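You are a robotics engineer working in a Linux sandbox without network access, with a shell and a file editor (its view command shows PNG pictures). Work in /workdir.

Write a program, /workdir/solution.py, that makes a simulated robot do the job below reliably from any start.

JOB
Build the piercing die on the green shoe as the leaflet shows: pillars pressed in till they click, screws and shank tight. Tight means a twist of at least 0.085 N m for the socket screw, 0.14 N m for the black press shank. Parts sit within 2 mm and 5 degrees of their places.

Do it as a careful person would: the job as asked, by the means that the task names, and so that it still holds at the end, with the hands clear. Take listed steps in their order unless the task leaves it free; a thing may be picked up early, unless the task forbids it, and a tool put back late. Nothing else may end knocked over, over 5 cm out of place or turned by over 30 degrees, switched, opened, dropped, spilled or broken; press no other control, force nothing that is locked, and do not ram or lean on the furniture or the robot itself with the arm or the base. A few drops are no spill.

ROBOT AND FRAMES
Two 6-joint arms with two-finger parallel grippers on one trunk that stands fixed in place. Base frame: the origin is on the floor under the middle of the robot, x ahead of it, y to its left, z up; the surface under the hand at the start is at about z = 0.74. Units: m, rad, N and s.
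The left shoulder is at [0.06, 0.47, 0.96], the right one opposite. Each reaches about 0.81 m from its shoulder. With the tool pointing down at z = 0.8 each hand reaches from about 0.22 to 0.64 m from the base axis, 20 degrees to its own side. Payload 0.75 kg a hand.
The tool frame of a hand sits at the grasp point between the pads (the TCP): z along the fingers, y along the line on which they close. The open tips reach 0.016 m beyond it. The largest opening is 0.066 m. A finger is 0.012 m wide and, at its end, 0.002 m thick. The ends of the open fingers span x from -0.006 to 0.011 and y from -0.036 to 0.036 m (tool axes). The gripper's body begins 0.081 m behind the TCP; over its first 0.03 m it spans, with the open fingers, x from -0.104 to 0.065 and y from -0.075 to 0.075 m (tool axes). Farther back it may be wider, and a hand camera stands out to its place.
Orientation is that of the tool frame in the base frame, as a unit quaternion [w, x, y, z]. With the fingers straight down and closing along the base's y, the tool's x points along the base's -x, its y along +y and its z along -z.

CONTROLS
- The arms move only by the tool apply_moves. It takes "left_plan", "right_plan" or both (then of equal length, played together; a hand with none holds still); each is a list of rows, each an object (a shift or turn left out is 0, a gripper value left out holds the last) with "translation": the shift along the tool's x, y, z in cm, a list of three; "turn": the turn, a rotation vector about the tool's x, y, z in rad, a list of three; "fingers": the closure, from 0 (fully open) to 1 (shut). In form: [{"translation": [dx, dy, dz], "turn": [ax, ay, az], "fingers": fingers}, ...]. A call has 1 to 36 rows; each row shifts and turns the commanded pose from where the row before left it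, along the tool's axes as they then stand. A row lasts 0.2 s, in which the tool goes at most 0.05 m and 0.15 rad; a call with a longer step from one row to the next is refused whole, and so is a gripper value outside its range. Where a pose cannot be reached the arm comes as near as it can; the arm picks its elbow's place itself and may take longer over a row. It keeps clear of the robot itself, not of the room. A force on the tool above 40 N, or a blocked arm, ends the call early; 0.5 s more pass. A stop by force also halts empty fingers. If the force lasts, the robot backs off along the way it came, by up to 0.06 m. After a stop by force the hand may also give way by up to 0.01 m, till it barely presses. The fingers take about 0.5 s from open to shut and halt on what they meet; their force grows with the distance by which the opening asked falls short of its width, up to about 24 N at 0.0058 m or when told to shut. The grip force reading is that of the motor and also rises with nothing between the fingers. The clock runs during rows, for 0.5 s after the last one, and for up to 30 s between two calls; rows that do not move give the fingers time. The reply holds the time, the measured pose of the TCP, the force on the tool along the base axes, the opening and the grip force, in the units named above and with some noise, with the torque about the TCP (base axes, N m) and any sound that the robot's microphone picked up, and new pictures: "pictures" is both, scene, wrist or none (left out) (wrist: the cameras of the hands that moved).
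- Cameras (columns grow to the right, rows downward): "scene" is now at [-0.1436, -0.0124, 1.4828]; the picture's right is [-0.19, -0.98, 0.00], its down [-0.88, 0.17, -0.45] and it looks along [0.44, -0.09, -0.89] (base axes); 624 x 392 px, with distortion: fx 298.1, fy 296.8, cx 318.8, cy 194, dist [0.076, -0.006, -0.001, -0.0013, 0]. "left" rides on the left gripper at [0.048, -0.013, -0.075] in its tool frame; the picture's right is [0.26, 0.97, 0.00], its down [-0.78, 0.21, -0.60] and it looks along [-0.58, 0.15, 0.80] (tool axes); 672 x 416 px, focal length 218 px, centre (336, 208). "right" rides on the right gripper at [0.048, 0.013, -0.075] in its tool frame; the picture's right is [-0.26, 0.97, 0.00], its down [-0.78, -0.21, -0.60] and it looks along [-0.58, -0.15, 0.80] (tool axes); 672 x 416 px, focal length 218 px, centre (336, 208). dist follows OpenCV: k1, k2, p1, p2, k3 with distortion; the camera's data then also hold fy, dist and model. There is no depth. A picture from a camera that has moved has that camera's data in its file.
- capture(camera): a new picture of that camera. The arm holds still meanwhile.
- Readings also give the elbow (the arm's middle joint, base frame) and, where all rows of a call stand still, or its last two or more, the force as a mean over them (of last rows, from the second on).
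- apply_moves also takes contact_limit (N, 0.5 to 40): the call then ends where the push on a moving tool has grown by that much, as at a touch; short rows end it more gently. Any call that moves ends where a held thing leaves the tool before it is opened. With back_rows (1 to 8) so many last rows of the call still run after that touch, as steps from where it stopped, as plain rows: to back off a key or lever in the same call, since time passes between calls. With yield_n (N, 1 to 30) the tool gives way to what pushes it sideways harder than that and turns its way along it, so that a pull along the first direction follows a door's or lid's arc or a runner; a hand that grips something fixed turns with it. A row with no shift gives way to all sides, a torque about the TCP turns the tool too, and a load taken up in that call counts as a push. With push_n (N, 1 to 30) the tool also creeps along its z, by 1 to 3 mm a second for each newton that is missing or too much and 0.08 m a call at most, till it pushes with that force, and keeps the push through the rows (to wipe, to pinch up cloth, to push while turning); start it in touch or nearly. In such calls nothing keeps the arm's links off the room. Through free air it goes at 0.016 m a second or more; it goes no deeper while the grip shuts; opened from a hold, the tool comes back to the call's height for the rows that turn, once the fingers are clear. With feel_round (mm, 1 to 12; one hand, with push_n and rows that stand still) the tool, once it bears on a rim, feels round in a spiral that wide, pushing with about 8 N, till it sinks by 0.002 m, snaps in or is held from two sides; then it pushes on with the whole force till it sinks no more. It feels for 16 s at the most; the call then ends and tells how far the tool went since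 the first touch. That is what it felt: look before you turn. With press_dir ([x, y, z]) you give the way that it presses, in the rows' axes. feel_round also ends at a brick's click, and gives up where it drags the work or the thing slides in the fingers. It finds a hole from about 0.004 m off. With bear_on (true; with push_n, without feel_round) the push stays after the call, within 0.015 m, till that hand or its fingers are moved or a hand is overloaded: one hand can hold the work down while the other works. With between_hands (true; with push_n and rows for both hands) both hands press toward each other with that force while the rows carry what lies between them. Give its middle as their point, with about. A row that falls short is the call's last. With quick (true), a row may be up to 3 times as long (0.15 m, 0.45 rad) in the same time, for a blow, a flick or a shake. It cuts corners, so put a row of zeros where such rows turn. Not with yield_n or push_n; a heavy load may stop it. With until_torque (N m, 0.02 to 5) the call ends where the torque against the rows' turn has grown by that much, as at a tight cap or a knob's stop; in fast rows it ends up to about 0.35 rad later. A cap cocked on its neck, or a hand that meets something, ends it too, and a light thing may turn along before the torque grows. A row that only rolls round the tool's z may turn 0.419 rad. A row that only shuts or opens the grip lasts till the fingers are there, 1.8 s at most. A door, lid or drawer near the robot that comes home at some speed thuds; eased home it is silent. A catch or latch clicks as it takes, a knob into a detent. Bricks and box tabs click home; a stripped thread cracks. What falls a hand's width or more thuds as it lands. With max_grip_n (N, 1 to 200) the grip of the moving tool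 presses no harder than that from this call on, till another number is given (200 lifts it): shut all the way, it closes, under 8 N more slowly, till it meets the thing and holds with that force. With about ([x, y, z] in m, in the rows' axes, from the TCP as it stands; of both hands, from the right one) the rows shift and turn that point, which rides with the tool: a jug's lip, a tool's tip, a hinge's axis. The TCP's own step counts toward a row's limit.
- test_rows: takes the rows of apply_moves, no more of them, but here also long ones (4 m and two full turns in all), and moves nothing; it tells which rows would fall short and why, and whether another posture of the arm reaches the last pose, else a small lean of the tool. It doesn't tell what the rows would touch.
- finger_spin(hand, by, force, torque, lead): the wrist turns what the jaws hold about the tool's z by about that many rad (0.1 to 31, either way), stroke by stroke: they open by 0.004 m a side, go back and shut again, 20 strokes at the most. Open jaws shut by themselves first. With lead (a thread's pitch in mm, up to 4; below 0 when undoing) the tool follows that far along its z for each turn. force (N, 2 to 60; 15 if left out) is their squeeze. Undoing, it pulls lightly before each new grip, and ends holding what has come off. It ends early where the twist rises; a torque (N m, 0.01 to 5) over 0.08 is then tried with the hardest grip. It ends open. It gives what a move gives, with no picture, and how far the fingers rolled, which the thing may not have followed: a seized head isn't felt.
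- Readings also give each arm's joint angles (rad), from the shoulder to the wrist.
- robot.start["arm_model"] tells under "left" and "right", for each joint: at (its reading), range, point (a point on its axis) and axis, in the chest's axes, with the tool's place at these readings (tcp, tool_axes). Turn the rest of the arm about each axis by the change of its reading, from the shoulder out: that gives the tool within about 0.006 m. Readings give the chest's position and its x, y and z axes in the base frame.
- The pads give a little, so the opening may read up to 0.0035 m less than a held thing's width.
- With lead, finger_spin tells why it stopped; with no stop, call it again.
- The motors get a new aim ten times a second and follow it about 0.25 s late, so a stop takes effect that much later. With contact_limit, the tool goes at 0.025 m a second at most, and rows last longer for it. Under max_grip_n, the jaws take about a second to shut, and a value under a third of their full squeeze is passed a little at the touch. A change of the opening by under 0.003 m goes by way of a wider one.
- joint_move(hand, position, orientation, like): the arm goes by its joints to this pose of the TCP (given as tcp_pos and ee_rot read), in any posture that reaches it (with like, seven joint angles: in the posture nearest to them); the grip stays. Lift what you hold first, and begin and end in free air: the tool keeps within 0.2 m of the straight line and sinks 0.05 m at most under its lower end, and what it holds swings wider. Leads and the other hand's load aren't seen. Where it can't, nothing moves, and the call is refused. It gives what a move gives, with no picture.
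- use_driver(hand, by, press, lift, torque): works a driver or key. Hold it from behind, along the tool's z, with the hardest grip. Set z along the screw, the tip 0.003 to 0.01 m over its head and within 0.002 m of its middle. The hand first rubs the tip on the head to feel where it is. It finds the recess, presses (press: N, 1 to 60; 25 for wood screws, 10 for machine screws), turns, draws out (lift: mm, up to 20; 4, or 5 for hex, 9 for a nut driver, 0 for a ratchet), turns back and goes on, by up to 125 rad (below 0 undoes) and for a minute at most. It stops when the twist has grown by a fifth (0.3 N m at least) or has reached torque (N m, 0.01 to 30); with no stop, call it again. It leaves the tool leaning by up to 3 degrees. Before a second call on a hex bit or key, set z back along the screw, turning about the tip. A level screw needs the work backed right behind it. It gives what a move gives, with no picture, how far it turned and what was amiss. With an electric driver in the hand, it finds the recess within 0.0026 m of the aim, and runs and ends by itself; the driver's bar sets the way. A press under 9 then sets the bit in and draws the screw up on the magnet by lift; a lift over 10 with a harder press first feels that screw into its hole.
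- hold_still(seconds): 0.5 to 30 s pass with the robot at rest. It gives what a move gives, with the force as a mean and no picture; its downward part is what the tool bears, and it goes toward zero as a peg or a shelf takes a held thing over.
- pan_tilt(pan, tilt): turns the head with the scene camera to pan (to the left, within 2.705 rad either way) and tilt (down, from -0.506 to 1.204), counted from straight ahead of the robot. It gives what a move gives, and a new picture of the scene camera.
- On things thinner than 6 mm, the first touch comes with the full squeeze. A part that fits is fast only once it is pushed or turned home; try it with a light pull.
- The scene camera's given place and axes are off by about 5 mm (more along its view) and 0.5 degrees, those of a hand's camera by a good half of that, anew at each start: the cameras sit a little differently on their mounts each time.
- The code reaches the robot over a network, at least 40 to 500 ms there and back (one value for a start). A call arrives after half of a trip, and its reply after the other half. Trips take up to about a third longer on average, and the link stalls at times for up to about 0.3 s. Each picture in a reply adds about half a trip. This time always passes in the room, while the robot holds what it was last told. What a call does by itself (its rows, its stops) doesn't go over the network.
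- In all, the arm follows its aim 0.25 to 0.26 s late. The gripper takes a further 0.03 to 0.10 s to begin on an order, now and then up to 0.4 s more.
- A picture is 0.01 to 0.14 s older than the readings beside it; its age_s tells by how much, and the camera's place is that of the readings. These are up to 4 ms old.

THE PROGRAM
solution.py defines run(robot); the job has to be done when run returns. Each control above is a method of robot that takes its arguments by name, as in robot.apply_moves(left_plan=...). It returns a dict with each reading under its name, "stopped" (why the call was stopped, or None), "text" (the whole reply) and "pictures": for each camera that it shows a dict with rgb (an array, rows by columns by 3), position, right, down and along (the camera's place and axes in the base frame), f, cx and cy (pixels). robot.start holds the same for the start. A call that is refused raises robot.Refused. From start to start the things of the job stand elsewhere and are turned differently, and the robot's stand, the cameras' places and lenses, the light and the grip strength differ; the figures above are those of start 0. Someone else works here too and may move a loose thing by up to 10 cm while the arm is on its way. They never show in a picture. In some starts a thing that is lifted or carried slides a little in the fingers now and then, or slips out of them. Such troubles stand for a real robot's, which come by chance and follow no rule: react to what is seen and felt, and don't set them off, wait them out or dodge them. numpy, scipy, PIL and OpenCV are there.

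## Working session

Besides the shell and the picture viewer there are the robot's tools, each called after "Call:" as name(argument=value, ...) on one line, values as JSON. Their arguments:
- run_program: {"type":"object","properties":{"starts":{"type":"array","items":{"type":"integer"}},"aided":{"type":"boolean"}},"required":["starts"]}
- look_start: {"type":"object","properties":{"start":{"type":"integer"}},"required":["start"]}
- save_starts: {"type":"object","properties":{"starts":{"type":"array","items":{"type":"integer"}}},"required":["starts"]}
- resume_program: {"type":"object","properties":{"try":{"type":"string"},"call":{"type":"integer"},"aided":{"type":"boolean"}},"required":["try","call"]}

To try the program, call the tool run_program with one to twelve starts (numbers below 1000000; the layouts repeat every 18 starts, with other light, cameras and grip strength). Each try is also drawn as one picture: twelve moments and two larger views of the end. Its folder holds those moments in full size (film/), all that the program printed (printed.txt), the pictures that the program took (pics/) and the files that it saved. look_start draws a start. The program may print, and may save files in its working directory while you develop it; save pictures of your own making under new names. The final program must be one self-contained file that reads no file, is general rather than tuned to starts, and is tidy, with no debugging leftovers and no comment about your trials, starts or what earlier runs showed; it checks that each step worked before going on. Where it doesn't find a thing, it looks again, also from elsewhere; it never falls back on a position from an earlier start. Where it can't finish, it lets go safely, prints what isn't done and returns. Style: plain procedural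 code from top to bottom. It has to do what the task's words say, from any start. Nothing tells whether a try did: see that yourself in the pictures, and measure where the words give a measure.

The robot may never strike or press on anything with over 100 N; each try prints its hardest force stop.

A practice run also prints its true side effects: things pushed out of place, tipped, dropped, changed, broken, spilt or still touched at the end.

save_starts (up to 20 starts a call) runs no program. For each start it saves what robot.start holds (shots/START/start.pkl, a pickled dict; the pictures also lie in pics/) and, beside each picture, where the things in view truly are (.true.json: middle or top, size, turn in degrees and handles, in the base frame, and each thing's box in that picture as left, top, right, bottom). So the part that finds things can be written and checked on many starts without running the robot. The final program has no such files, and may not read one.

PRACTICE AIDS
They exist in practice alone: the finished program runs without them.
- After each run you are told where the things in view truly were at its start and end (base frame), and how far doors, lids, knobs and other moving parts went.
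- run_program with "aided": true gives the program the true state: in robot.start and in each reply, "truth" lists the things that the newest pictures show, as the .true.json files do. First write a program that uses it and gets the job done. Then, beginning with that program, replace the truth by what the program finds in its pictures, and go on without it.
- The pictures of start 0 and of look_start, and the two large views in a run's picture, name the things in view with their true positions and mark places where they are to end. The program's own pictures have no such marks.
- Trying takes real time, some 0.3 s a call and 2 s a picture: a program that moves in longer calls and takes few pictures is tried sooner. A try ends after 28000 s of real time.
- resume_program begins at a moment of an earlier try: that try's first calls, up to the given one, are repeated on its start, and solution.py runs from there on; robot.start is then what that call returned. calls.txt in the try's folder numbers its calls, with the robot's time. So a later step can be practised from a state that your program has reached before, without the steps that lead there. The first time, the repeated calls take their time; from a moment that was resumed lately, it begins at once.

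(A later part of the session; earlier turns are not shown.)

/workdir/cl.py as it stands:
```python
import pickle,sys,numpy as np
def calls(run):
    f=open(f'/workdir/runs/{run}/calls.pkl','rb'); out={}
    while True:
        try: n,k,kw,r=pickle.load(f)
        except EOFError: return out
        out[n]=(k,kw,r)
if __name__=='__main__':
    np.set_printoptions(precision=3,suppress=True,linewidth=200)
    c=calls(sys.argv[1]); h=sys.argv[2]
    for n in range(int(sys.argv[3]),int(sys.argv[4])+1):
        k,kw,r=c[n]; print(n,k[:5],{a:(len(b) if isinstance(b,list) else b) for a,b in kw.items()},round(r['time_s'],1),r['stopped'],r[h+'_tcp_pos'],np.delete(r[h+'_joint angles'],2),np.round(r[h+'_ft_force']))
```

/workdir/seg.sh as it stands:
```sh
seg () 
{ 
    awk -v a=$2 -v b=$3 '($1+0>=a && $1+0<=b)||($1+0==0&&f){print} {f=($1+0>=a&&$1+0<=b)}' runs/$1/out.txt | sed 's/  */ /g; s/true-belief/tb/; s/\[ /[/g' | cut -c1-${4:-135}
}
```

View /workdir/start0/pics/000_scene.png

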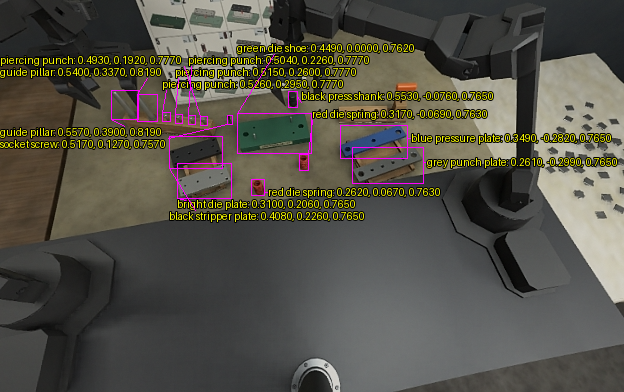

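```bash
cd /workdir; ls runs/031_start43 runs/031_start43/* | head -40; for s in 39 45 46 49; do echo "--- $s"; grep -n -E "roll |tighten|screw_down|fit screw" runs/031_start$s/out.txt | sed 's/  */ /g; s/\[ /[/g' | awk '/tighten|screw_down|fit screw/{print; f=/tighten (left|right)/; next} f{print}' | cut -d: -f2 | cut -c1-120; done
```

```text
runs/031_start43/calls.pkl
runs/031_start43/calls.txt
runs/031_start43/film.png
runs/031_start43/out.txt
runs/031_start43/printed.txt
runs/031_start43/solution.py
runs/031_start43/state_114.pkl
runs/031_start43/state_199.pkl
runs/031_start43/state_30.pkl
runs/031_start43/state_71.pkl
runs/031_start43/state_93.pkl

runs/031_start43:
calls.pkl
calls.txt
film
film.png
out.txt
pics
printed.txt
solution.py
state_114.pkl
state_199.pkl
state_30.pkl
state_71.pkl
state_93.pkl
views

runs/031_start43/film:
00_0s.png
01_22s.png
02_58s.png
03_82s.png
04_114s.png
05_169s.png
06_215s.png
07_265s.png
08_344s.png
09_404s.png
10_504s.png
--- 39
 136 390 fit screw 1 s0.84 n54 [-0.1 0.1 -0.1 0. -0. -0. ] true-belief [-12.1 1.8 -0.2] z[0.74, 0.774] tilt 0 yaw -132.0
 191 487 fit screw 1 s0.72 n30 [-0.1 0.2 -3.2 -0.1 -0.2 0. ] true-belief [-11.2 1.6 3.3] z[0.761, 0.795] tilt 0 yaw -88.
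 191 487 screw_down screw 1 [-57. 21. 15.]
 205 520 tighten left screw 1 160.0
 207 522 = roll -1.99 [-57. 20.9 44.6] tilt 0.3 F[-8. 9. 3.] tz0.07 o8.6
 208 524 = roll -1.40 [-57.3 20.7 44.4] tilt 0.1 F[-3. 3. 5.] tz0.06 o8.6
 209 525 = roll -0.80 [-57.5 20.4 44.4] tilt 0.1 F[-7. 9. 3.] tz0.08 o8.6
 210 526 = roll -0.20 [-57.8 20.6 44.3] tilt 0.1 F[-5. 6. 4.] tz-0.04 o8.5
 211 527 = roll 0.39 [-58. 20.8 44.2] tilt 0.2 F[-4. 6. 3.] tz0.08 o8.5
 212 529 = roll 0.98 [-58.2 21.2 44.1] tilt 0.2 F[-2. 4. 4.] tz0.07 o8.5
 213 530 = roll 1.58 [-58. 21.5 43.9] tilt 0.1 F[-1. -0. 3.] tz-0.04 o8.5
 214 531 = roll 2.18 [-57.8 21.6 43.8] tilt 0.2 F[1. 0. 5.] tz-0.05 o8.5
 215 532 = roll 2.78 [-57.3 21.5 43.7] tilt 0.1 F[-2. 2. 3.] tz-0.01 o8.5
 215 532 = tighten False
 216 536 tighten left screw 1 160.0
 218 539 = roll -2.00 [-57. 21. 43.6] tilt 0.1 F[-6. 7. 3.] tz0.04 o8.5
 219 540 = roll -1.40 [-57.1 20.9 43.5] tilt 0.1 F[-1. 2. 5.] tz-0.08 o8.5
 220 541 = roll -0.80 [-57.6 20.7 43.3] tilt 0.2 F[-0. 3. 4.] tz0.06 o8.5
 221 542 = roll -0.20 [-57.8 20.7 43.2] tilt 0.2 F[-7. 9. 4.] tz-0.01 o8.5
 222 544 = roll 0.39 [-58. 21. 43.1] tilt 0.2 F[-1. 1. 4.] tz0.04 o8.5
 223 545 = roll 0.99 [-58. 21.2 43. ] tilt 0.2 F[-3. 5. 2.] tz0.03 o8.5
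 224 546 = roll 1.58 [-57.7 21.4 43. ] tilt 0.2 F[0. -0. 2.] tz0.02 o8.5
 225 548 = roll 2.18 [-57.5 21.5 42.9] tilt 0.2 F[4. -3. 2.] tz-0.03 o8.5
 226 549 = roll 2.77 [-57.2 21.4 42.8] tilt 0.1 F[0. 1. 3.] tz0.02 o8.5
 226 549 = tighten False
 227 553 tighten left screw 1 160.0
 229 555 = roll -2.00 [-57.5 20.8 42.6] tilt 0.2 F[-4. 4. 2.] tz0.01 o8.0
 230 556 = roll -1.41 [-57.6 20.7 42.6] tilt 0.2 F[-0. 1. 2.] tz-0.02 o8.1
 231 558 = roll -0.82 [-57.7 20.6 42.6] tilt 0.2 F[-0. 1. 5.] tz0.19 o8.1
 232 559 = roll -0.60 [-57.7 20.7 42.6] tilt 0.2 F[-2. 4. 10.] tz0.22 o8.1
 232 559 = tighten True
 236 564 fit screw 1 s0.81 n32 [0.2 0.1 1.5 -0.2 -0.1 0. ] true-belief [-11.5 1.6 0.7] z[0.757, 0.791] tilt 0 yaw 9.0
 236 564 = screw_down True
 241 592 fit screw 2 s0.83 n63 [0.7 0.2 0. 0. 0. 0. ] true-belief [-12.1 1.7 0. ] z[0.74, 0.774] tilt 0 yaw -34.0
 259 622 fit screw 2 s0.61 n34 [-0. -0. -0.8 0.1 -0. -0. ] true-belief [-12.6 1.9 0.9] z[0.761, 0.795] tilt 0 yaw -49.0
 259 622 screw_down screw 2 [57. -21. 15.]
 280 680 tighten right screw 2 160.0
 282 683 = roll -2.01 [57.5 -20.2 43.3] tilt 0.3 F[-1. -4. 3.] tz0.07 o8.7
 283 684 = roll -1.42 [57.8 -20.3 43.5] tilt 0.3 F[-3. -5. 4.] tz0.01 o8.7
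 284 686 = roll -0.83 [58.1 -20.6 43.5] tilt 0.4 F[-6. -10. 2.] tz0.11 o8.7
 285 686 = roll -0.61 [58.2 -20.7 43.5] tilt 0.4 F[-4. -7. 9.] tz-0.01 o8.7
 286 688 = roll -0.02 [57.9 -21.4 43.2] tilt 0.3 F[-1. -1. 8.] tz0.08 o8.7
 287 689 = roll 0.56 [57.6 -21.8 43.2] tilt 0.3 F[1. 1. 6.] tz0.07 o8.7
 288 690 = roll 1.16 [57.1 -21.9 43.4] tilt 0.3 F[-10. -16. 4.] tz0.05 o8.7
 289 692 = roll 1.76 [56.6 -21.7 43.4] tilt 0.1 F[4. 5. 9.] tz-0.04 o8.7
 290 693 = roll 2.35 [56.4 -21.2 43.2] tilt 0.1 F[-3. -6. 2.] tz0.03 o8.7
 291 694 = roll 2.80 [56.4 -20.8 43.2] tilt 0.2 F[-6. -10. 2.] tz0.00 o8.7
 291 694 = tighten False
 293 699 tighten right screw 2 160.0
 295 702 = roll -1.99 [57.2 -20.6 43.2] tilt 0.4 F[-2. -3. 4.] tz-0.01 o8.2
 296 703 = roll -1.40 [57.4 -20.7 43.2] tilt 0.4 F[-7. -11. 3.] tz0.00 o8.2
 297 704 = roll -0.80 [57.5 -20.8 43.3] tilt 0.5 F[-1. -2. 5.] tz0.06 o8.2
 298 705 = roll -0.21 [57.5 -21. 43.3] tilt 0.5 F[-0. 0. 5.] tz0.06 o8.2
 299 706 = roll 0.39 [57.4 -21.1 43.3] tilt 0.5 F[-7. -9. 2.] tz0.08 o8.2
 300 708 = roll 0.99 [57.3 -21.2 43.3] tilt 0.5 F[-1. -3. 5.] tz-0.02 o8.2
 301 709 = roll 1.59 [57.2 -21. 43.3] tilt 0.5 F[4. 6. 9.] tz0.04 o8.2
 302 711 = roll 2.18 [57.1 -21. 43.3] tilt 0.4 F[-6. -9. 2.] tz0.06 o8.2
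 303 712 = roll 2.78 [57.1 -20.8 43.3] tilt 0.4 F[-0. -0. 4.] tz-0.04 o8.3
 303 712 = tighten False
 306 718 tighten right screw 2 160.0
 308 720 = roll -1.99 [57.4 -20.5 43.2] tilt 0.4 F[1. -0. 6.] tz-0.02 o7.9
 309 722 = roll -1.40 [57.6 -20.6 43.2] tilt 0.4 F[-4. -8. 2.] tz0.14 o7.9
 310 722 = roll -1.19 [57.6 -20.8 43.3] tilt 0.5 F[-8. -14. 6.] tz0.15 o7.9
 311 724 = roll -0.97 [57.6 -20.9 43.3] tilt 0.5 F[-4. -8. 7.] tz0.12 o7.9
 312 725 = roll -0.76 [57.3 -20.8 43.3] tilt 0.4 F[-4. -7. 5.] tz0.14 o8.1
 312 725 = tighten True
 316 731 fit screw 2 s0.66 n31 [-0. 0. -0.2 0. -0. -0. ] true-belief [-12.2 1.3 0.3] z[0.755, 0.789] tilt 0 yaw -95.0
 316 731 = screw_down True
--- 45
 52 206 fit screw 2 s0.77 n41 [0.9 0.4 -0.1 0. -0. -0. ] true-belief [-1.8 -2.1 -0.1] z[0.74, 0.774] tilt 0 yaw -109.0
 70 240 fit screw 2 s0.83 n43 [-0.2 2. -0.1 -0.4 -0.2 -0. ] true-belief [-4.8 -1.8 0.3] z[0.74, 0.774] tilt 0 yaw -42.0
 151 461 fit screw 1 s0.81 n59 [1.2 2.5 -0.1 -0. -0. 0. ] true-belief [-3.2 -1.9 -0. ] z[0.74, 0.774] tilt 0 yaw -103.0
 171 497 fit screw 1 s0.60 n34 [0. 0. -0. 0.1 0. 0. ] true-belief [-0. -2.2 0.2] z[0.761, 0.795] tilt 0 yaw -23.0
 171 497 screw_down screw 1 [-57. 21. 15.]
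 209 594 tighten left screw 1 160.0
 211 597 = roll -2.00 [-57.8 19. 43.4] tilt 1.9 F[-2. -1. 4.] tz0.05 o8.7
 212 599 = roll -1.41 [-58.2 18.6 43.6] tilt 1.9 F[-4. 3. 4.] tz0.07 o8.7
 213 600 = roll -0.81 [-58.7 18.5 43.6] tilt 2.1 F[-2. 3. 2.] tz0.07 o8.7
 214 602 = roll -0.22 [-59.2 18.9 43.6] tilt 2.2 F[-2. 4. 5.] tz0.02 o8.7
 215 603 = roll 0.37 [-59.6 19.2 43.6] tilt 2.3 F[-3. 4. 1.] tz0.05 o8.7
 216 605 = roll 0.96 [-59.8 19.7 43.6] tilt 2.3 F[1. 1. 2.] tz0.07 o8.7
 217 606 = roll 1.55 [-59.5 20.1 43.6] tilt 2.2 F[1. -2. 2.] tz0.05 o8.7
 218 607 = roll 2.15 [-58.9 20.5 43.5] tilt 2.0 F[9. -12. 5.] tz0.07 o8.7
 219 609 = roll 2.74 [-58.4 20.2 43.6] tilt 2.0 F[1. -1. 1.] tz0.11 o8.6
 219 609 = tighten False
 222 615 tighten left screw 1 160.0
 224 618 = roll -2.02 [-58.1 18.9 43.8] tilt 2.2 F[1. -2. 5.] tz0.05 o8.2
 225 619 = roll -1.43 [-58.2 18.8 43.9] tilt 2.2 F[2. -1. 8.] tz0.11 o8.3
 226 621 = roll -1.22 [-58.4 18.7 43.9] tilt 2.3 F[-6. 6. 9.] tz0.13 o8.2
 227 622 = roll -1.02 [-58.6 18. 43.7] tilt 2.5 F[-8. 9. 7.] tz0.13 o8.5
 228 623 = roll -0.81 [-58.9 17.3 43.8] tilt 2.6 F[-4. 3. 10.] tz0.10 o8.6
 229 624 = roll -0.61 [-60. 15.8 43.8] tilt 2.9 F[-8. 10. 9.] tz0.16 o8.1
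 230 626 = roll -0.39 [-61.3 15.1 43.9] tilt 3.4 F[-4. 4. 10.] tz0.15 o7.4
 231 627 = roll -0.18 [-63. 15.3 43.9] tilt 3.7 F[-4. 7. 8.] tz-0.04 o5.9
 231 627 = tighten False
 235 634 tighten left screw 1 160.0
 236 636 = tighten False
 241 643 fit screw 1 s0.82 n27 [-0.1 0.1 0.9 0.1 -0. -0. ] true-belief [-0.4 -0.8 -0.8] z[0.755, 0.789] tilt 0 yaw -69.0
 241 643 = screw_down False
 241 643 screw_down screw 1 [-57. 21. 15.]
 246 652 tighten left screw 1 160.0
 248 655 = roll -2.04 [-57.6 21.2 43.5] tilt 0.1 F[2. -2. 4.] tz0.12 o8.8
 249 656 = roll -1.84 [-57.6 21.3 43.5] tilt 0.1 F[2. -2. 7.] tz0.23 o8.8
 250 658 = roll -1.64 [-57.4 21.3 43.5] tilt 0.1 F[5. -7. 11.] tz0.27 o8.7
 250 658 = tighten True
 254 664 fit screw 1 s0.75 n30 [0.2 -0. 0.9 -0.2 0. 0. ] true-belief [-0.5 -0.8 -0.8] z[0.755, 0.789] tilt 0 yaw -91.0
 254 664 = screw_down True
 260 688 fit screw 2 s0.89 n49 [0.2 -0. -0. 0. -0. 0. ] true-belief [-5. -1.7 0.3] z[0.74, 0.774] tilt 0 yaw -42.0
 279 727 fit screw 2 s0.78 n30 [0.2 -0.3 -0.4 0.4 -0.1 -0. ] true-belief [-1.3 -0.9 0.5] z[0.761, 0.795] tilt 0 yaw 17.0
 279 727 screw_down screw 2 [57. -21. 15.]
 306 805 tighten right screw 2 160.0
 308 808 = roll -2.01 [57. -20.2 43.7] tilt 0.6 F[0. -2. 4.] tz0.03 o8.7
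 309 809 = roll -1.43 [57.4 -20.5 43.7] tilt 0.7 F[-0. -1. 4.] tz0.06 o8.7
 310 810 = roll -0.84 [57.7 -21.1 43.7] tilt 0.9 F[-5. -7. 2.] tz0.06 o8.6
 311 812 = roll -0.25 [57.7 -21.5 43.6] tilt 1.0 F[-4. -6. 2.] tz0.00 o8.6
 312 813 = roll 0.33 [57.3 -21.7 43.4] tilt 1.0 F[-0. -1. 3.] tz0.05 o8.6
 313 815 = roll 0.92 [56.9 -22. 43.5] tilt 1.0 F[-1. -3. 2.] tz0.08 o8.6
 314 816 = roll 1.51 [56.5 -21.9 43.4] tilt 0.9 F[-1. -2. 1.] tz0.07 o8.6
 315 818 = roll 2.10 [56.2 -21.6 43.5] tilt 0.8 F[-3. -4. 0.] tz0.05 o8.6
 316 819 = roll 2.69 [56.1 -21. 43.5] tilt 0.7 F[-1. -0. 2.] tz-0.01 o8.6
 316 819 = tighten False
 317 823 tighten right screw 2 160.0
 319 826 = roll -2.01 [57. -20.7 43.7] tilt 0.7 F[-2. -7. 1.] tz-0.01 o8.5
 320 827 = roll -1.43 [57.1 -20.8 43.6] tilt 0.8 F[1. 0. 5.] tz0.13 o8.5
 321 829 = roll -1.22 [57.3 -20.9 43.7] tilt 0.8 F[-6. -10. 7.] tz0.16 o8.5
 322 830 = roll -1.02 [56.7 -21.3 43.7] tilt 0.9 F[-2. -5. 6.] tz0.23 o8.8
 322 830 = tighten True
 326 837 fit screw 2 s0.65 n30 [-0. 0.1 0.5 0. -0. -0. ] true-belief [-0.7 -1.2 -0.3] z[0.755, 0.789] tilt 0 yaw -17.0
 326 837 = screw_down True
--- 46
 74 246 fit screw 1 s0.88 n54 [-0.4 0.1 -0.1 0. -0. -0. ] true-belief [-0.6 2.6 0.3] z[0.74, 0.774] tilt 0 yaw 143.0
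 90 274 fit screw 1 s0.93 n56 [2. -0.2 -0. 0.4 0.1 0. ] true-belief [-1.9 2.6 0.2] z[0.74, 0.774] tilt 0 yaw 152.0
 93 288 fit screw 2 s0.91 n56 [-0.4 -0.2 -0.1 0.1 -0. 0. ] true-belief [-0.4 3.6 -0.1] z[0.74, 0.774] tilt 0 yaw 69.0
 110 317 fit screw 2 s0.85 n55 [-2.7 1.1 -0.3 0.4 -0.4 -0. ] true-belief [-2.1 3.2 0.4] z[0.74, 0.774] tilt 0 yaw 74.0
 179 480 fit screw 1 s0.93 n52 [0. -0. -0.1 -0. -0. -0. ] true-belief [-2. 2.6 0.2] z[0.74, 0.774] tilt 0 yaw 152.0
 198 510 fit screw 1 s0.81 n32 [0. -0.1 -0.2 0. 0.1 0. ] true-belief [-0.2 2.5 0.3] z[0.761, 0.795] tilt 0 yaw 99.0
 198 510 screw_down screw 1 [-57. 21. 15.]
 222 577 tighten left screw 1 160.0
 224 580 = roll -2.00 [-56.4 20.9 43.9] tilt 0.4 F[-5. 4. 3.] tz0.05 o8.6
 225 581 = roll -1.42 [-56.7 20.6 43.9] tilt 0.4 F[0. -1. 4.] tz0.04 o8.6
 226 582 = roll -0.82 [-57. 20.6 43.9] tilt 0.5 F[5. -8. 8.] tz0.12 o8.6
 227 583 = roll -0.61 [-57.1 20.6 43.9] tilt 0.5 F[-6. 10. 7.] tz0.10 o8.5
 228 584 = roll -0.40 [-57.2 20.7 43.9] tilt 0.5 F[-4. 6. 8.] tz0.16 o8.5
 229 585 = roll -0.19 [-57.3 20.8 43.8] tilt 0.6 F[-3. 5. 8.] tz0.09 o8.5
 230 586 = roll 0.02 [-57.3 20.9 43.8] tilt 0.6 F[-5. 8. 6.] tz0.05 o8.5
 231 588 = roll 0.61 [-57.4 21.1 43.8] tilt 0.6 F[-6. 9. 4.] tz0.07 o8.5
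 232 589 = roll 1.20 [-57.5 21.3 43.5] tilt 0.7 F[0. 0. 7.] tz0.07 o8.5
 233 590 = roll 1.79 [-57.3 21.5 43.5] tilt 0.6 F[-2. 4. 6.] tz0.11 o8.5
 234 591 = roll 2.00 [-57.2 21.6 43.5] tilt 0.6 F[-2. 4. 8.] tz0.08 o8.5
 235 592 = roll 2.58 [-56.9 21.5 43.5] tilt 0.5 F[-6. 8. 3.] tz0.12 o8.5
 236 593 = roll 2.78 [-56.7 21.6 43.5] tilt 0.5 F[0. -1. 11.] tz0.21 o8.5
 236 593 = tighten False
 238 599 tighten left screw 1 160.0
 240 601 = roll -2.00 [-56.2 20.6 43.6] tilt 0.4 F[1. -4. 9.] tz0.11 o8.7
 241 602 = roll -1.79 [-56.3 20.5 43.6] tilt 0.5 F[-4. 5. 11.] tz0.09 o8.6
 242 603 = roll -1.58 [-56.5 20.3 43.6] tilt 0.5 F[-3. 5. 11.] tz0.08 o8.6
 243 605 = roll -0.99 [-56.9 20.1 43.5] tilt 0.6 F[-2. 1. 8.] tz0.10 o8.6
 244 606 = roll -0.78 [-57.1 20.1 43.5] tilt 0.6 F[-8. 12. 7.] tz0.12 o8.6
 245 607 = roll -0.57 [-57.2 20.3 43.5] tilt 0.7 F[-8. 11. 7.] tz0.16 o8.6
 246 608 = roll -0.36 [-57.3 20.4 43.5] tilt 0.7 F[2. -3. 10.] tz0.18 o8.6
 246 608 = tighten True
 250 613 fit screw 1 s0.88 n32 [-0.1 -0.2 -0.2 0.1 0.2 -0. ] true-belief [-0.5 2.9 0.3] z[0.755, 0.789] tilt 0 yaw 58.0
 250 613 = screw_down True
 253 627 fit screw 2 s0.90 n56 [-0. 0. -0.1 0. 0. 0. ] true-belief [-2.1 3.1 0.6] z[0.74, 0.774] tilt 0 yaw 74.0
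 272 660 fit screw 2 s0.80 n32 [0. -0. 0.4 -0.1 0.1 0. ] true-belief [0.1 2.4 -0.2] z[0.761, 0.795] tilt 0 yaw 68.0
 272 660 screw_down screw 2 [57. -21. 15.]
 306 759 tighten right screw 2 160.0
 308 762 = roll -2.01 [57.6 -20.9 43.4] tilt 1.0 F[-1. -1. 2.] tz0.04 o8.5
 309 763 = roll -1.42 [57.7 -20.9 43.3] tilt 1.1 F[-3. -6. 0.] tz0.07 o8.5
 310 764 = roll -0.83 [57.8 -21. 43.3] tilt 1.1 F[-2. -2. 1.] tz0.04 o8.5
 311 766 = roll -0.24 [57.3 -21. 43.3] tilt 1.0 F[-3. -5. -0.] tz0.11 o8.8
 312 767 = roll -0.04 [57.4 -20.8 43. ] tilt 1.1 F[-0. -1. 7.] tz0.07 o8.6
 313 768 = roll 0.56 [57.2 -20. 42.8] tilt 1.1 F[-3. -4. 4.] tz0.05 o9.0
 314 769 = roll 1.14 [57.6 -20.3 42.9] tilt 1.1 F[-2. -5. 5.] tz0.10 o8.7
 315 770 = roll 1.35 [57.3 -20.9 43. ] tilt 1.1 F[-1. -1. 10.] tz0.10 o8.8
 316 771 = roll 1.56 [57.1 -21.2 43. ] tilt 1.1 F[-0. 1. 10.] tz0.12 o8.6
 317 772 = roll 1.78 [56.7 -21.4 43. ] tilt 1.1 F[-5. -5. 7.] tz0.14 o8.2
 318 774 = roll 1.99 [56.1 -21.7 43. ] tilt 1.1 F[-1. 0. 8.] tz0.16 o8.2
 319 775 = roll 2.20 [55.4 -21.8 43. ] tilt 1.1 F[-4. -4. 5.] tz0.13 o8.5
 319 775 = tighten True
 323 780 fit screw 2 s0.53 n31 [-0.1 -0. 0.5 0.1 0. 0. ] true-belief [0.9 3.2 -0.3] z[0.755, 0.789] tilt 0 yaw 37.0
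 323 780 = screw_down True
--- 49
 142 418 fit screw 1 s0.90 n58 [-0.5 0.6 -0.1 0. -0. -0. ] true-belief [3.6 4. 0. ] z[0.74, 0.774] tilt 0 yaw 116.0
 161 452 fit screw 1 s0.79 n34 [0.1 -0. 0.7 0.1 -0. 0. ] true-belief [3.1 2.6 -0.6] z[0.761, 0.795] tilt 0 yaw 148.0
 161 452 screw_down screw 1 [-57. 21. 15.]
 194 547 tighten left screw 1 160.0
 196 549 = roll -2.01 [-56.3 20.8 44.2] tilt 1.0 F[-3. 4. 8.] tz0.07 o8.6
 197 551 = roll -1.42 [-56.8 20.8 44.1] tilt 1.1 F[2. -4. 10.] tz0.15 o8.6
 198 552 = roll -1.21 [-57. 20.6 44.1] tilt 1.1 F[-5. 5. 8.] tz0.17 o8.6
 199 553 = roll -1.01 [-57.2 20.6 44.1] tilt 1.2 F[-3. 5. 10.] tz0.17 o8.6
 199 553 = tighten True
 203 559 fit screw 1 s0.78 n31 [0.1 0. 0.9 -0.1 -0. -0. ] true-belief [2.7 2.3 -0.7] z[0.755, 0.789] tilt 0 yaw 105.0
 203 559 = screw_down True
 209 588 fit screw 2 s0.94 n61 [0.4 -0. -0.1 -0. -0. -0. ] true-belief [3.8 3.6 0.3] z[0.74, 0.774] tilt 0 yaw 156.0
 230 626 fit screw 2 s0.65 n36 [-0. -0.3 0.7 0.3 -0.1 0. ] true-belief [3.4 2.6 -0.6] z[0.761, 0.795] tilt 0 yaw 136.0
 230 626 screw_down screw 2 [57. -21. 15.]
 260 709 tighten right screw 2 160.0
 262 712 = roll -2.02 [56.8 -20.4 43.4] tilt 1.2 F[-3. -5. 3.] tz0.03 o8.7
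 263 713 = roll -1.43 [56.9 -20.6 43.4] tilt 1.3 F[-3. -5. 2.] tz0.14 o8.9
 264 714 = roll -1.22 [56.8 -20.7 43.2] tilt 1.3 F[-7. -12. 6.] tz0.15 o8.9
 265 716 = roll -1.02 [56.7 -20.8 43.2] tilt 1.3 F[-6. -9. 6.] tz0.18 o9.0
 266 717 = roll -0.80 [56.4 -20.8 43.2] tilt 1.4 F[-4. -6. 6.] tz0.02 o8.9
 267 718 = roll -0.21 [56.3 -20.4 43.2] tilt 1.3 F[2. 2. 6.] tz0.08 o8.4
 268 720 = roll 0.37 [56.7 -20.3 43.1] tilt 1.3 F[3. 5. 8.] tz0.11 o8.8
 269 721 = roll 0.58 [56.6 -20.3 43.1] tilt 1.3 F[2. 1. 11.] tz0.18 o8.7
 270 722 = roll 0.79 [56.9 -20.7 43.1] tilt 1.5 F[-3. -5. 9.] tz0.20 o8.3
 270 722 = tighten True
 274 728 fit screw 2 s0.70 n31 [0.1 0.1 0.8 -0.1 -0. 0. ] true-belief [3.1 2.1 -0.6] z[0.755, 0.789] tilt 0 yaw 102.0
 274 728 = screw_down True
```

```bash
cd /workdir; cat > t27.py <<'E'
from cl import *
import sys
from scipy.spatial.transform import Rotation as R
def show(run,h,a,b):
    c=calls(run); lag=0; s=-1 if h=='left' else 1; out=[]
    for n in range(a,b+1):
        k,kw,r=c[n]; p=c[n-1][2]
        turn=sum(row.get('turn',[0,0,0])[2] for row in kw.get(h+'_plan',[]))
        def rot(r): w,x,y,z=r[h+'_ee_rot']; return R.from_quat([x,y,z,w])
        dq=s*(r[h+'_joint angles'][6]-p[h+'_joint angles'][6]); d=(rot(p).inv()*rot(r)).as_rotvec()[2]
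        d+=2*np.pi*round((dq-d)/2/np.pi)
        lag+=turn-d
        tr=[(x['foot_top_z'][0],x.get('turn_deg')) for x in r.get('truth',[]) if 'screw' in x['name']]
        print(n,'turn %.2f lag %4.0f tz %.2f o%.1f g%.0f Fz %.0f'%(turn,lag*1e3,r[h+'_wrist_torque'][2],r[h+'_opening']*1e3,r[h+'_gripper_force'],r[h+'_ft_force'][2]),tr if kw.get('pictures') else '')
if __name__=='__main__': show(sys.argv[1],sys.argv[2],int(sys.argv[3]),int(sys.argv[4]))
E
python t27.py 031_start43 left 177 190; echo; python t27.py 031_start39 left 217 236; echo;  python t27.py 031_start46 left 223 246; python - <<'E'
from cl import *
c=calls('031_start39')
for n in c:
    if n>230 and c[n][1].get('pictures'): 
        t=[(x['centre'],x['foot_top_z']) for x in c[n][2].get('truth',[]) if 'screw' in x['name']]
        if t and n<340: print(n,t)
print(c[236][2]['truth'][:3]); print([k for k in c[236][2]])
E
```

```text
177 turn 5.20 lag   18 tz -0.02 o8.5 g33 Fz 5 
178 turn -5.21 lag  -10 tz -0.01 o18.6 g0 Fz 6 
179 turn 0.01 lag    6 tz 0.03 o18.2 g0 Fz 4 
180 turn -0.00 lag    4 tz -0.02 o18.1 g0 Fz 3 
181 turn -0.00 lag    1 tz 0.01 o8.5 g33 Fz 3 
182 turn 0.60 lag   14 tz 0.05 o8.5 g33 Fz 5 
183 turn 0.59 lag   11 tz 0.06 o8.5 g33 Fz 5 
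184 turn 0.59 lag   15 tz 0.08 o8.4 g33 Fz 4 
185 turn 0.59 lag   19 tz 0.19 o9.1 g33 Fz 3 
186 turn 0.20 lag   13 tz 0.05 o9.1 g33 Fz 4 
187 turn 0.59 lag   20 tz 0.08 o8.1 g33 Fz 8 
188 turn 0.58 lag   19 tz 0.08 o8.4 g34 Fz 10 
189 turn 0.58 lag   16 tz 0.04 o7.7 g31 Fz 1 
190 turn 0.59 lag  596 tz 0.02 o0.3 g25 Fz -2 

217 turn 0.01 lag   20 tz 0.07 o8.5 g33 Fz 3 
218 turn 0.60 lag   22 tz 0.04 o8.5 g33 Fz 3 
219 turn 0.60 lag   18 tz -0.08 o8.5 g33 Fz 5 
220 turn 0.60 lag   22 tz 0.06 o8.5 g33 Fz 4 
221 turn 0.60 lag   18 tz -0.01 o8.5 g33 Fz 4 
222 turn 0.60 lag   24 tz 0.04 o8.5 g33 Fz 4 
223 turn 0.60 lag   19 tz 0.03 o8.5 g34 Fz 2 
224 turn 0.60 lag   27 tz 0.02 o8.5 g33 Fz 2 
225 turn 0.59 lag   23 tz -0.03 o8.5 g33 Fz 2 
226 turn 0.60 lag   26 tz 0.02 o8.5 g33 Fz 3 
227 turn -5.38 lag   -3 tz -0.05 o18.4 g0 Fz 2 
228 turn 0.02 lag   16 tz -0.03 o8.0 g33 Fz 5 
229 turn 0.60 lag   26 tz 0.01 o8.0 g33 Fz 2 
230 turn 0.59 lag   26 tz -0.02 o8.1 g33 Fz 2 
231 turn 0.59 lag   31 tz 0.19 o8.1 g33 Fz 5 
232 turn 0.21 lag   28 tz 0.22 o8.1 g33 Fz 10 
233 turn -0.01 lag   11 tz -0.01 o8.0 g33 Fz -3 
234 turn 0.01 lag   14 tz -0.02 o18.4 g0 Fz -7 
235 turn 0.00 lag   14 tz 0.02 o18.4 g0 Fz -0 
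236 turn 0.00 lag   14 tz 0.02 o18.4 g0 Fz 1 [(0.74, None), (0.757, None)]

223 turn 0.01 lag   18 tz 0.04 o8.5 g33 Fz 1 
224 turn 0.60 lag   26 tz 0.05 o8.6 g33 Fz 3 
225 turn 0.59 lag   29 tz 0.04 o8.6 g33 Fz 4 
226 turn 0.59 lag   26 tz 0.12 o8.6 g32 Fz 8 
227 turn 0.21 lag   28 tz 0.10 o8.5 g33 Fz 7 
228 turn 0.21 lag   25 tz 0.16 o8.5 g33 Fz 8 
229 turn 0.21 lag   28 tz 0.09 o8.5 g33 Fz 8 
230 turn 0.21 lag   27 tz 0.05 o8.5 g33 Fz 6 
231 turn 0.59 lag   28 tz 0.07 o8.5 g33 Fz 4 
232 turn 0.59 lag   26 tz 0.07 o8.5 g33 Fz 7 
233 turn 0.59 lag   29 tz 0.11 o8.5 g32 Fz 6 
234 turn 0.21 lag   27 tz 0.08 o8.5 g33 Fz 8 
235 turn 0.59 lag   38 tz 0.12 o8.5 g33 Fz 3 
236 turn 0.20 lag   37 tz 0.21 o8.5 g34 Fz 11 
237 turn -5.41 lag   -3 tz -0.09 o18.7 g0 Fz 6 
238 turn 0.01 lag   17 tz 0.08 o18.6 g0 Fz 8 
239 turn -0.00 lag   10 tz 0.04 o8.7 g33 Fz 6 
240 turn 0.60 lag   30 tz 0.11 o8.7 g33 Fz 9 
241 turn 0.21 lag   26 tz 0.09 o8.6 g33 Fz 11 
242 turn 0.21 lag   27 tz 0.08 o8.6 g33 Fz 11 
243 turn 0.59 lag   24 tz 0.10 o8.6 g33 Fz 8 
244 turn 0.22 lag   32 tz 0.12 o8.6 g33 Fz 7 
245 turn 0.21 lag   28 tz 0.16 o8.6 g33 Fz 7 
246 turn 0.21 lag   30 tz 0.18 o8.6 g33 Fz 10 
236 [([0.525, -0.016, 0.757], [0.74, 0.774]), ([0.359, 0.098, 0.774], [0.757, 0.791])]
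241 [([0.525, -0.016, 0.757], [0.74, 0.774]), ([0.359, 0.098, 0.774], [0.757, 0.791])]
245 [([0.525, -0.017, 0.775], [0.758, 0.792]), ([0.359, 0.098, 0.774], [0.757, 0.791])]
248 [([0.316, -0.015, 0.82], [0.803, 0.837]), ([0.359, 0.098, 0.774], [0.757, 0.791])]
259 [([0.316, -0.016, 0.778], [0.761, 0.795]), ([0.358, 0.098, 0.774], [0.757, 0.791])]
262 [([0.316, -0.016, 0.778], [0.761, 0.795]), ([0.358, 0.098, 0.774], [0.757, 0.791])]
316 [([0.316, -0.016, 0.772], [0.755, 0.789]), ([0.359, 0.098, 0.774], [0.757, 0.791])]
322 [([0.316, -0.016, 0.772], [0.755, 0.789]), ([0.359, 0.098, 0.774], [0.757, 0.791])]
329 [([0.316, -0.016, 0.772], [0.755, 0.789]), ([0.359, 0.098, 0.774], [0.757, 0.791])]
332 [([0.316, -0.016, 0.772], [0.755, 0.789]), ([0.359, 0.098, 0.774], [0.757, 0.791])]
[{'name': 'bright die plate', 'centre': [0.338, 0.041, 0.767], 'size': [0.132, 0.056, 0.011], 'yaw': -90.0, 'tilt': 0, 'foot_top_z': [0.762, 0.773]}, {'name': 'black stripper plate', 'centre': [0.338, 0.041, 0.778], 'size': [0.132, 0.056, 0.01], 'yaw': -90.0, 'tilt': 0, 'foot_top_z': [0.773, 0.783]}, {'name': 'red die spring', 'centre': [0.427, 0.469, 0.763], 'size': [0.026, 0.026, 0.046], 'yaw': 175.0, 'tilt': 0, 'foot_top_z': [0.74, 0.786]}]
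['stopped', 'time_s', 'left_tcp_pos', 'left_ee_rot', 'left_ft_force', 'left_mean force', 'left_wrist_torque', 'left_opening', 'left_gripper_force', 'left_joint angles', 'left_elbow', 'right_tcp_pos', 'right_ee_rot', 'right_ft_force', 'right_mean force', 'right_wrist_torque', 'right_opening', 'right_gripper_force', 'right_joint angles', 'right_elbow', "left joints allow a turn about the tool's z of", 'chest position', 'chest axes', 'head pan, tilt', 'truth']
```

```bash
cd /workdir; grep -l "torque" runs/0{27,28,29,30}_*/out.txt; for r in $(grep -l "torque" runs/0{29,30}_*/out.txt); do echo $r; grep -E "torque|screw_down|fit screw" $r | sed 's/  */ /g; s/\[ /[/g; s/true-belief/tb/' | cut -c1-170 | head -24; done; python - <<'E'
from cl import *
c=calls('031_start39'); print(c[236][2]['left_mean force'])
E
```

```text
runs/027_start7/out.txt
runs/030_start13/out.txt
runs/030_start7/out.txt
runs/030_start13/out.txt
 123 389 fit screw 2 s0.73 n61 [-1.8 0.3 -0.1 0. -0. 0. ] tb [3.8 4.1 0.1] z[0.74, 0.774] tilt 0 yaw 116.0
 127 397 fit screw 2 s0.93 n48 [1.7 1. -0.7 -0.2 -1.8 0. ] tb [1.8 3.6 0.2] z[0.757, 0.791] tilt 0 yaw 116.0
 130 404 fit screw 2 s0.68 n47 [0.3 0.1 -0.4 -0.4 0.3 0. ] tb [1.4 1.7 0.5] z[0.802, 0.836] tilt 2 yaw 145.0
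 138 422 fit screw 2 s0.68 n36 [0. 0.1 -0.1 -0.1 0.1 0. ] tb [2.5 3. 0.1] z[0.761, 0.795] tilt 0 yaw 150.0
 138 422 screw_down screw 2 [-57. 21. 15.]
 149 457 # apply_moves stopped in row 16 (left hand): the torque grew by the amount asked; the commanded pose is now the measured one []
 238 715 fit screw 2 s0.63 n27 [-0.2 0.1 2. 0.3 -0.1 -0. ] tb [3. 1.6 3. ] z[0.76, 0.794] tilt 0 yaw -125.0
 238 715 = screw_down False
 238 715 screw_down screw 2 [-57. 21. 15.]
 246 731 # apply_moves stopped in row 13 (left hand): the torque grew by the amount asked; the commanded pose is now the measured one []
 351 1005 fit screw 2 s0.82 n27 [-0.2 0.1 1.1 0.2 -0.1 -0. ] tb [3. 2.4 -1.1] z[0.755, 0.789] tilt 0 yaw 105.0
 351 1005 = screw_down False
 351 1005 screw_down screw 2 [-57. 21. 15.]
 361 1030 # apply_moves stopped in row 6 (left hand): the torque grew by the amount asked; the commanded pose is now the measured one []
 469 1298 fit screw 2 s0.79 n29 [-0.1 0.1 0.1 0.2 -0. 0. ] tb [2.4 2.7 -0.1] z[0.755, 0.789] tilt 0 yaw 94.0
 469 1298 = screw_down False
runs/030_start7/out.txt
 121 347 fit screw 2 s0.88 n59 [-0.8 0.3 -0.1 0. -0. 0. ] tb [-5.2 -2.7 0.3] z[0.74, 0.774] tilt 0 yaw -104.0
 128 358 fit screw 2 s0.90 n44 [0.7 1.2 -0.5 0.2 -1.9 -0. ] tb [-5.1 -4.5 0.9] z[0.758, 0.792] tilt 1 yaw -104.0
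 131 364 fit screw 2 s0.92 n45 [-0.1 -0.2 0.2 0.1 -0.1 -0. ] tb [-4. -3.1 2. ] z[0.805, 0.839] tilt 2 yaw -103.0
 149 408 fit screw 2 s0.39 n34 [-0.3 0.2 -0.4 -0.5 0.1 0. ] tb [-3.2 14.4 -1. ] z[0.759, 0.795] tilt 36 yaw -69.0
 269 917 fit screw 2 s0.58 n32 [0.3 -1.4 0. 0. 0. 0. ] tb [-2.2 10.7 0.2] z[0.759, 0.795] tilt 36 yaw -69.0
 277 929 fit screw 2 s0.49 n56 [-4.4 1.9 -1.6 -0.9 2.9 0. ] tb [1.1 9.3 1.8] z[0.801, 0.837] tilt 38 yaw -75.0
 280 933 fit screw 2 s0.40 n58 [-3.4 1.8 -0.7 -0.3 3.1 0.1] tb [1.1 9.4 1.9] z[0.804, 0.84] tilt 39 yaw -74.0
 280 933 fit screw 2 s0.48 n57 [-8.6 6.9 -8.3 -0.8 -5.8 0. ] tb [1.1 9.4 1.9] z[0.804, 0.84] tilt 39 yaw -74.0
 289 945 fit screw 2 s0.65 n30 [-0. 0.9 -5.7 -0.6 -0.9 -0. ] tb [-0.7 11.3 4.7] z[0.759, 0.795] tilt 36 yaw -71.0
 289 945 screw_down screw 2 [-57. 21. 15.]
 309 993 # apply_moves stopped in row 5 (left hand): the torque grew by the amount asked; the commanded pose is now the measured one []
 406 1195 fit screw 2 s0.21 n28 [0.1 -0.1 -0.9 -0.1 0.1 -0. ] tb [1.3 27.4 -6. ] z[0.758, 0.773] tilt 85 yaw 99.0
 406 1195 = screw_down False
 406 1195 screw_down screw 2 [-57. 21. 15.]
 472 1402 fit screw 2 s0.25 n32 [0. -0.1 -1. -0.1 0.1 -0. ] tb [0.9 27.6 -6. ] z[0.758, 0.773] tilt 85 yaw 99.0
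 472 1402 = screw_down False
 472 1402 screw_down screw 2 [-57. 21. 15.]
 557 1638 fit screw 2 s0.26 n23 [0. -0.1 -1.2 -0. 0.1 -0. ] tb [1.4 28. -6. ] z[0.758, 0.773] tilt 85 yaw 99.0
 557 1638 = screw_down False
[5.49, -7.13, -0.02]
```

```bash
cd /workdir; . seg.sh; seg 031_start44 114 262 130 | grep -v "= dip" | cut -c1-125 | awk 'NR>8' | head -100
```

```text
 119 334 pick_up screw 2 left c2.1 lean 35
 122 352 fit screw 2 s0.73 n67 [-1.2 2.1 -0.3 0. -0. 0. ] tb [0.9 -0.6 0.7] z[0.74, 0.774] tilt 0 yaw -137.0
 123 354 = settle 2.0
 126 359 draw_out left [339.1 -162.4 739.5]
 127 361 = move [235.1 3.7 13.8] tilt 0.4 F[8. -21. -8.] tz0.00 o9.2
 128 362 held screw 2 0.73 0.88 [1. -1.6 -1.5 0.4 -0.9 -0. ] tb [-0.1 0.4 2.7] z[0.753, 0.787] tilt 1 yaw -137.0
 128 362 set_down left [-57. 21. 21.] True
 131 370 held screw 2 0.93 [0. 0. -0.1 0. 0. -0. ] tb [0.4 2.7 0.3] z[0.802, 0.836] tilt 1 yaw 144.0
 131 370 fit die s0.83 n606 [-0.9 -2.3 -1. -0. 0.1 0. ] tb [-1. -0.7 11. ] z[0.74, 0.784] tilt 0 yaw -93.0
 131 370 feed left [372.4 127.1 761. ] 21.5
 134 374 = trim [-56.4 20.9 42.8] tilt 0.6 F[-2. 3. 2.] tz-0.16 o9.2
 137 378 = move [-57.1 19.2 29.2] tilt 0.1 F[0. 0. 5.] tz-0.13 o9.1
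 138 379 = move [-56.1 19.9 22. ] tilt 0.5 F[3. -2. 5.] tz-0.12 o8.7
 138 379 = feed 1.0
 142 384 fit die s0.85 n584 [0.2 -0.2 -0.7 0.1 0.1 0.2] tb [-0.1 1.6 11. ] z[0.74, 0.784] tilt 0 yaw -93.0
 142 384 fit screw 2 s0.75 n36 [0. -0.1 -0.1 -0. -0.1 -0. ] tb [-0.5 2.2 0.2] z[0.761, 0.795] tilt 0 yaw 123.0
 142 384 = off_seat 5.9
 142 384 screw_down screw 2 [-57. 21. 15.]
 142 384 = off_seat 5.9
 146 397 fit die s0.86 n360 [-0.5 1.2 -1.3 0.2 0. 0.3] tb [-0.3 1.9 11. ] z[0.74, 0.784] tilt 0 yaw -93.0
 149 401 = centre_on [-56.7 21. 45.4] tilt 0.1 F[2. -2. 3.] tz-0.01 o17.7
 150 405 = roll 2.59 [-57. 21.6 44.6] tilt 0.4 F[2. -2. 4.] tz0.00 o8.7
 151 409 = roll -2.59 [-57.4 20.4 43.7] tilt 0.5 F[-2. 1. 2.] tz-0.07 o17.8
 152 410 = centre_on [-56.8 20.5 46.3] tilt 0.6 F[-0. 1. -7.] tz-0.03 o17.8
 153 414 = roll 2.59 [-56.9 21.1 46.8] tilt 0.4 F[-0. -1. -4.] tz-0.01 o8.9
 154 418 = roll -2.60 [-55.3 21.7 48.7] tilt 0.5 F[8. -7. -4.] tz-0.06 o17.8
 156 420 = centre_on [-56.9 20.4 44.9] tilt 0.7 F[-3. 4. 2.] tz-0.01 o17.8
 157 423 = roll 2.58 [-57.2 20.6 43.8] tilt 0.8 F[-4. 4. 2.] tz0.10 o8.6
 158 428 = roll -2.60 [-56.6 19.6 43.5] tilt 0.9 F[-2. 2. 3.] tz0.01 o17.9
 162 431 = centre_on [-56.7 20.7 43.8] tilt 1.0 F[-7. 7. 3.] tz0.06 o17.9
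 163 435 = roll 2.58 [-57. 21.5 43.5] tilt 1.0 F[-6. 6. 5.] tz0.11 o8.7
 164 440 = roll -2.59 [-56. 21.7 43.5] tilt 0.8 F[-9. 9. 2.] tz-0.04 o17.7
 165 441 = centre_on [-56.8 21.3 43.6] tilt 1.1 F[-3. 3. 1.] tz0.05 o17.7
 166 444 = roll 2.58 [-57.3 21.3 43.8] tilt 1.2 F[2. -2. 4.] tz0.08 o8.5
 167 448 = roll -2.59 [-57.3 20.4 43.7] tilt 1.4 F[-2. 1. 3.] tz-0.04 o17.7
 167 448 = centre_on [-57.3 20.4 43.7] tilt 1.4 F[-2. 1. 3.] tz-0.04 o17.7
 168 452 = roll 2.59 [-57.3 20.9 43.6] tilt 1.3 F[-4. 4. 2.] tz0.02 o8.5
 169 456 = roll -2.60 [-55.9 20. 43.4] tilt 1.2 F[0. -2. 2.] tz0.02 o17.8
 170 457 = centre_on [-56.4 20.4 43.3] tilt 1.2 F[-5. 4. 3.] tz-0.03 o17.8
 170 457 tighten left screw 2 160.0
 172 460 = roll -2.01 [-57. 21. 43.6] tilt 1.2 F[-4. 4. 3.] tz0.08 o8.9
 173 461 = roll -1.41 [-57.1 20.9 43.6] tilt 1.3 F[-2. 2. 3.] tz0.06 o8.9
 174 462 = roll -0.81 [-57.2 20.9 43.6] tilt 1.4 F[-0. 1. 2.] tz0.04 o8.9
 175 464 = roll -0.22 [-57.3 20.9 43.6] tilt 1.4 F[-4. 5. 2.] tz0.00 o8.9
 176 465 = roll 0.38 [-57.4 21. 43.6] tilt 1.4 F[-2. 2. 3.] tz0.10 o8.9
 177 466 = roll 0.60 [-57.5 21.2 43.6] tilt 1.4 F[-1. 1. 11.] tz0.11 o8.9
 178 467 = roll 0.82 [-57.5 21.3 43.6] tilt 1.4 F[0. 0. 11.] tz0.07 o8.9
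 179 468 = roll 1.40 [-57.5 21.4 43.6] tilt 1.3 F[0. 1. 7.] tz0.12 o8.9
 180 469 = roll 1.62 [-57.5 21.5 43.6] tilt 1.3 F[-6. 6. 8.] tz0.08 o8.9
 181 470 = roll 2.20 [-57.3 21.5 43.6] tilt 1.3 F[1. 1. 7.] tz0.06 o8.9
 182 472 = roll 2.79 [-57.1 21.5 43.6] tilt 1.3 F[1. 0. 7.] tz0.10 o8.9
 182 472 = tighten False
 183 476 = roll -2.58 [-53.6 19.4 43.7] tilt 1.3 F[-2. 2. 6.] tz-0.06 o17.9
 185 478 = centre_on [-56.6 20.4 43.1] tilt 1.4 F[2. -3. 6.] tz0.01 o18.0
 185 478 tighten left screw 2 160.0
 187 480 = roll -2.01 [-57.5 21.2 43.6] tilt 1.4 F[-5. 6. 3.] tz0.02 o8.5
 188 481 = roll -1.42 [-57.4 21.4 43.5] tilt 1.4 F[-2. 2. 5.] tz0.01 o8.5
 189 482 = roll -0.83 [-57.4 21.5 43.5] tilt 1.3 F[3. -3. 5.] tz0.05 o8.7
 190 484 = roll -0.24 [-57.3 21.2 43.4] tilt 1.4 F[0. -1. 6.] tz0.04 o8.8
 191 485 = roll 0.35 [-58.7 20.8 43.5] tilt 1.7 F[0. -0. 7.] tz0.19 o8.6
 192 486 = roll 0.56 [-59.1 21.1 43.5] tilt 1.7 F[-3. 4. 9.] tz0.15 o8.7
 193 487 = roll 0.77 [-59.9 21.1 43.4] tilt 1.8 F[-6. 8. 11.] tz0.05 o8.8
 194 488 = roll 1.38 [-62. 24.6 43.7] tilt 1.6 F[2. 4. 6.] tz0.04 o5.7
 194 488 = holds NO 5.7
 194 488 = tighten False
 194 488 = holds NO 5.7
 195 492 = roll -2.59 [-59.2 20.7 43.2] tilt 1.7 F[-0. -1. 9.] tz-0.04 o18.7
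 197 493 = centre_on [-58.6 20.7 43.2] tilt 1.6 F[-4. 6. 9.] tz-0.08 o18.0
 197 493 tighten left screw 2 160.0
 199 496 = roll -1.99 [-57.7 22. 43.6] tilt 1.4 F[-4. 6. 6.] tz0.12 o8.7
 200 496 = roll -1.78 [-58.1 22.4 43.6] tilt 1.5 F[-5. 7. 6.] tz0.15 o8.2
 201 498 = roll -1.57 [-58.4 23.2 43.5] tilt 1.4 F[-1. 1. 10.] tz0.05 o8.9
 202 499 = roll -0.97 [-57.4 23.4 43.6] tilt 1.3 F[2. -2. 6.] tz0.09 o8.9
 203 500 = roll -0.76 [-57. 23.3 43.6] tilt 1.4 F[-5. 4. 8.] tz0.01 o8.5
 204 501 = roll -0.17 [-57. 21.7 43.5] tilt 1.7 F[0. -0. 9.] tz0.15 o9.2
 205 502 = roll 0.04 [-57.4 21.4 43.5] tilt 1.8 F[-5. 5. 10.] tz0.12 o8.9
 206 503 = roll 0.26 [-57.4 21.6 43.5] tilt 1.7 F[-0. 0. 13.] tz0.04 o8.5
 207 504 = roll 0.84 [-57. 21.7 43.5] tilt 1.6 F[0. -1. 9.] tz0.20 o9.2
 208 505 = roll 1.06 [-57.6 21.9 43.7] tilt 1.7 F[-0. 1. 10.] tz0.11 o9.1
 209 506 = roll 1.28 [-58.1 22.4 43.7] tilt 1.6 F[-2. 4. 10.] tz0.00 o8.4
 210 508 = roll 1.86 [-58.6 23.7 43.5] tilt 1.4 F[2. -2. 6.] tz0.16 o8.5
 211 508 = roll 2.07 [-58.5 25. 43.4] tilt 1.1 F[3. -0. 7.] tz0.17 o8.5
 211 508 = tighten True
 215 514 fit die s0.87 n497 [0.2 -0.8 -0.9 -0.1 0. -0.5] tb [0.2 0.6 11. ] z[0.74, 0.784] tilt 0 yaw -93.0
 215 514 fit screw 2 s0.88 n18 [0.3 0.1 -4.3 -0.3 -0.1 0. ] tb [-0.8 1.7 4.5] z[0.755, 0.789] tilt 0 yaw 78.0
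 215 514 = screw_down False
 215 514 bring screw 2 [-57. 21. 15.] 6.0
 215 514 pick_up screw 2 left c5.1 lean -35
 219 537 fit screw 2 s0.81 n18 [-0.8 0.6 0. -0. -0. 0. ] tb [0.1 1.1 4.5] z[0.755, 0.789] tilt 0 yaw 78.0
 224 544 draw_out left [371.8 127.9 750.7]
 225 546 # apply_moves stopped in row 5 (left hand): the held thing left the tool; the commanded pose is now the measured one
screw 2 slipped out of the fingers
 225 546 look_for screw 2 0
 225 546 survey 0
 255 665 pick_up screw 2 left c8.2 lean -35
 258 684 fit screw 2 s0.81 n18 [0.3 -0.4 -0. 0. -0. 0. ] tb [-0. 1.3 5.4] z[0.755, 0.789] tilt 0 yaw 78.0
 258 684 = settle 1.9
 260 688 draw_out left [372. 127.6 749.8]
 261 690 # apply_moves stopped in row 5 (left hand): the held thing left the tool; the commanded pose is now the measured one
screw 2 slipped out of the fingers
```

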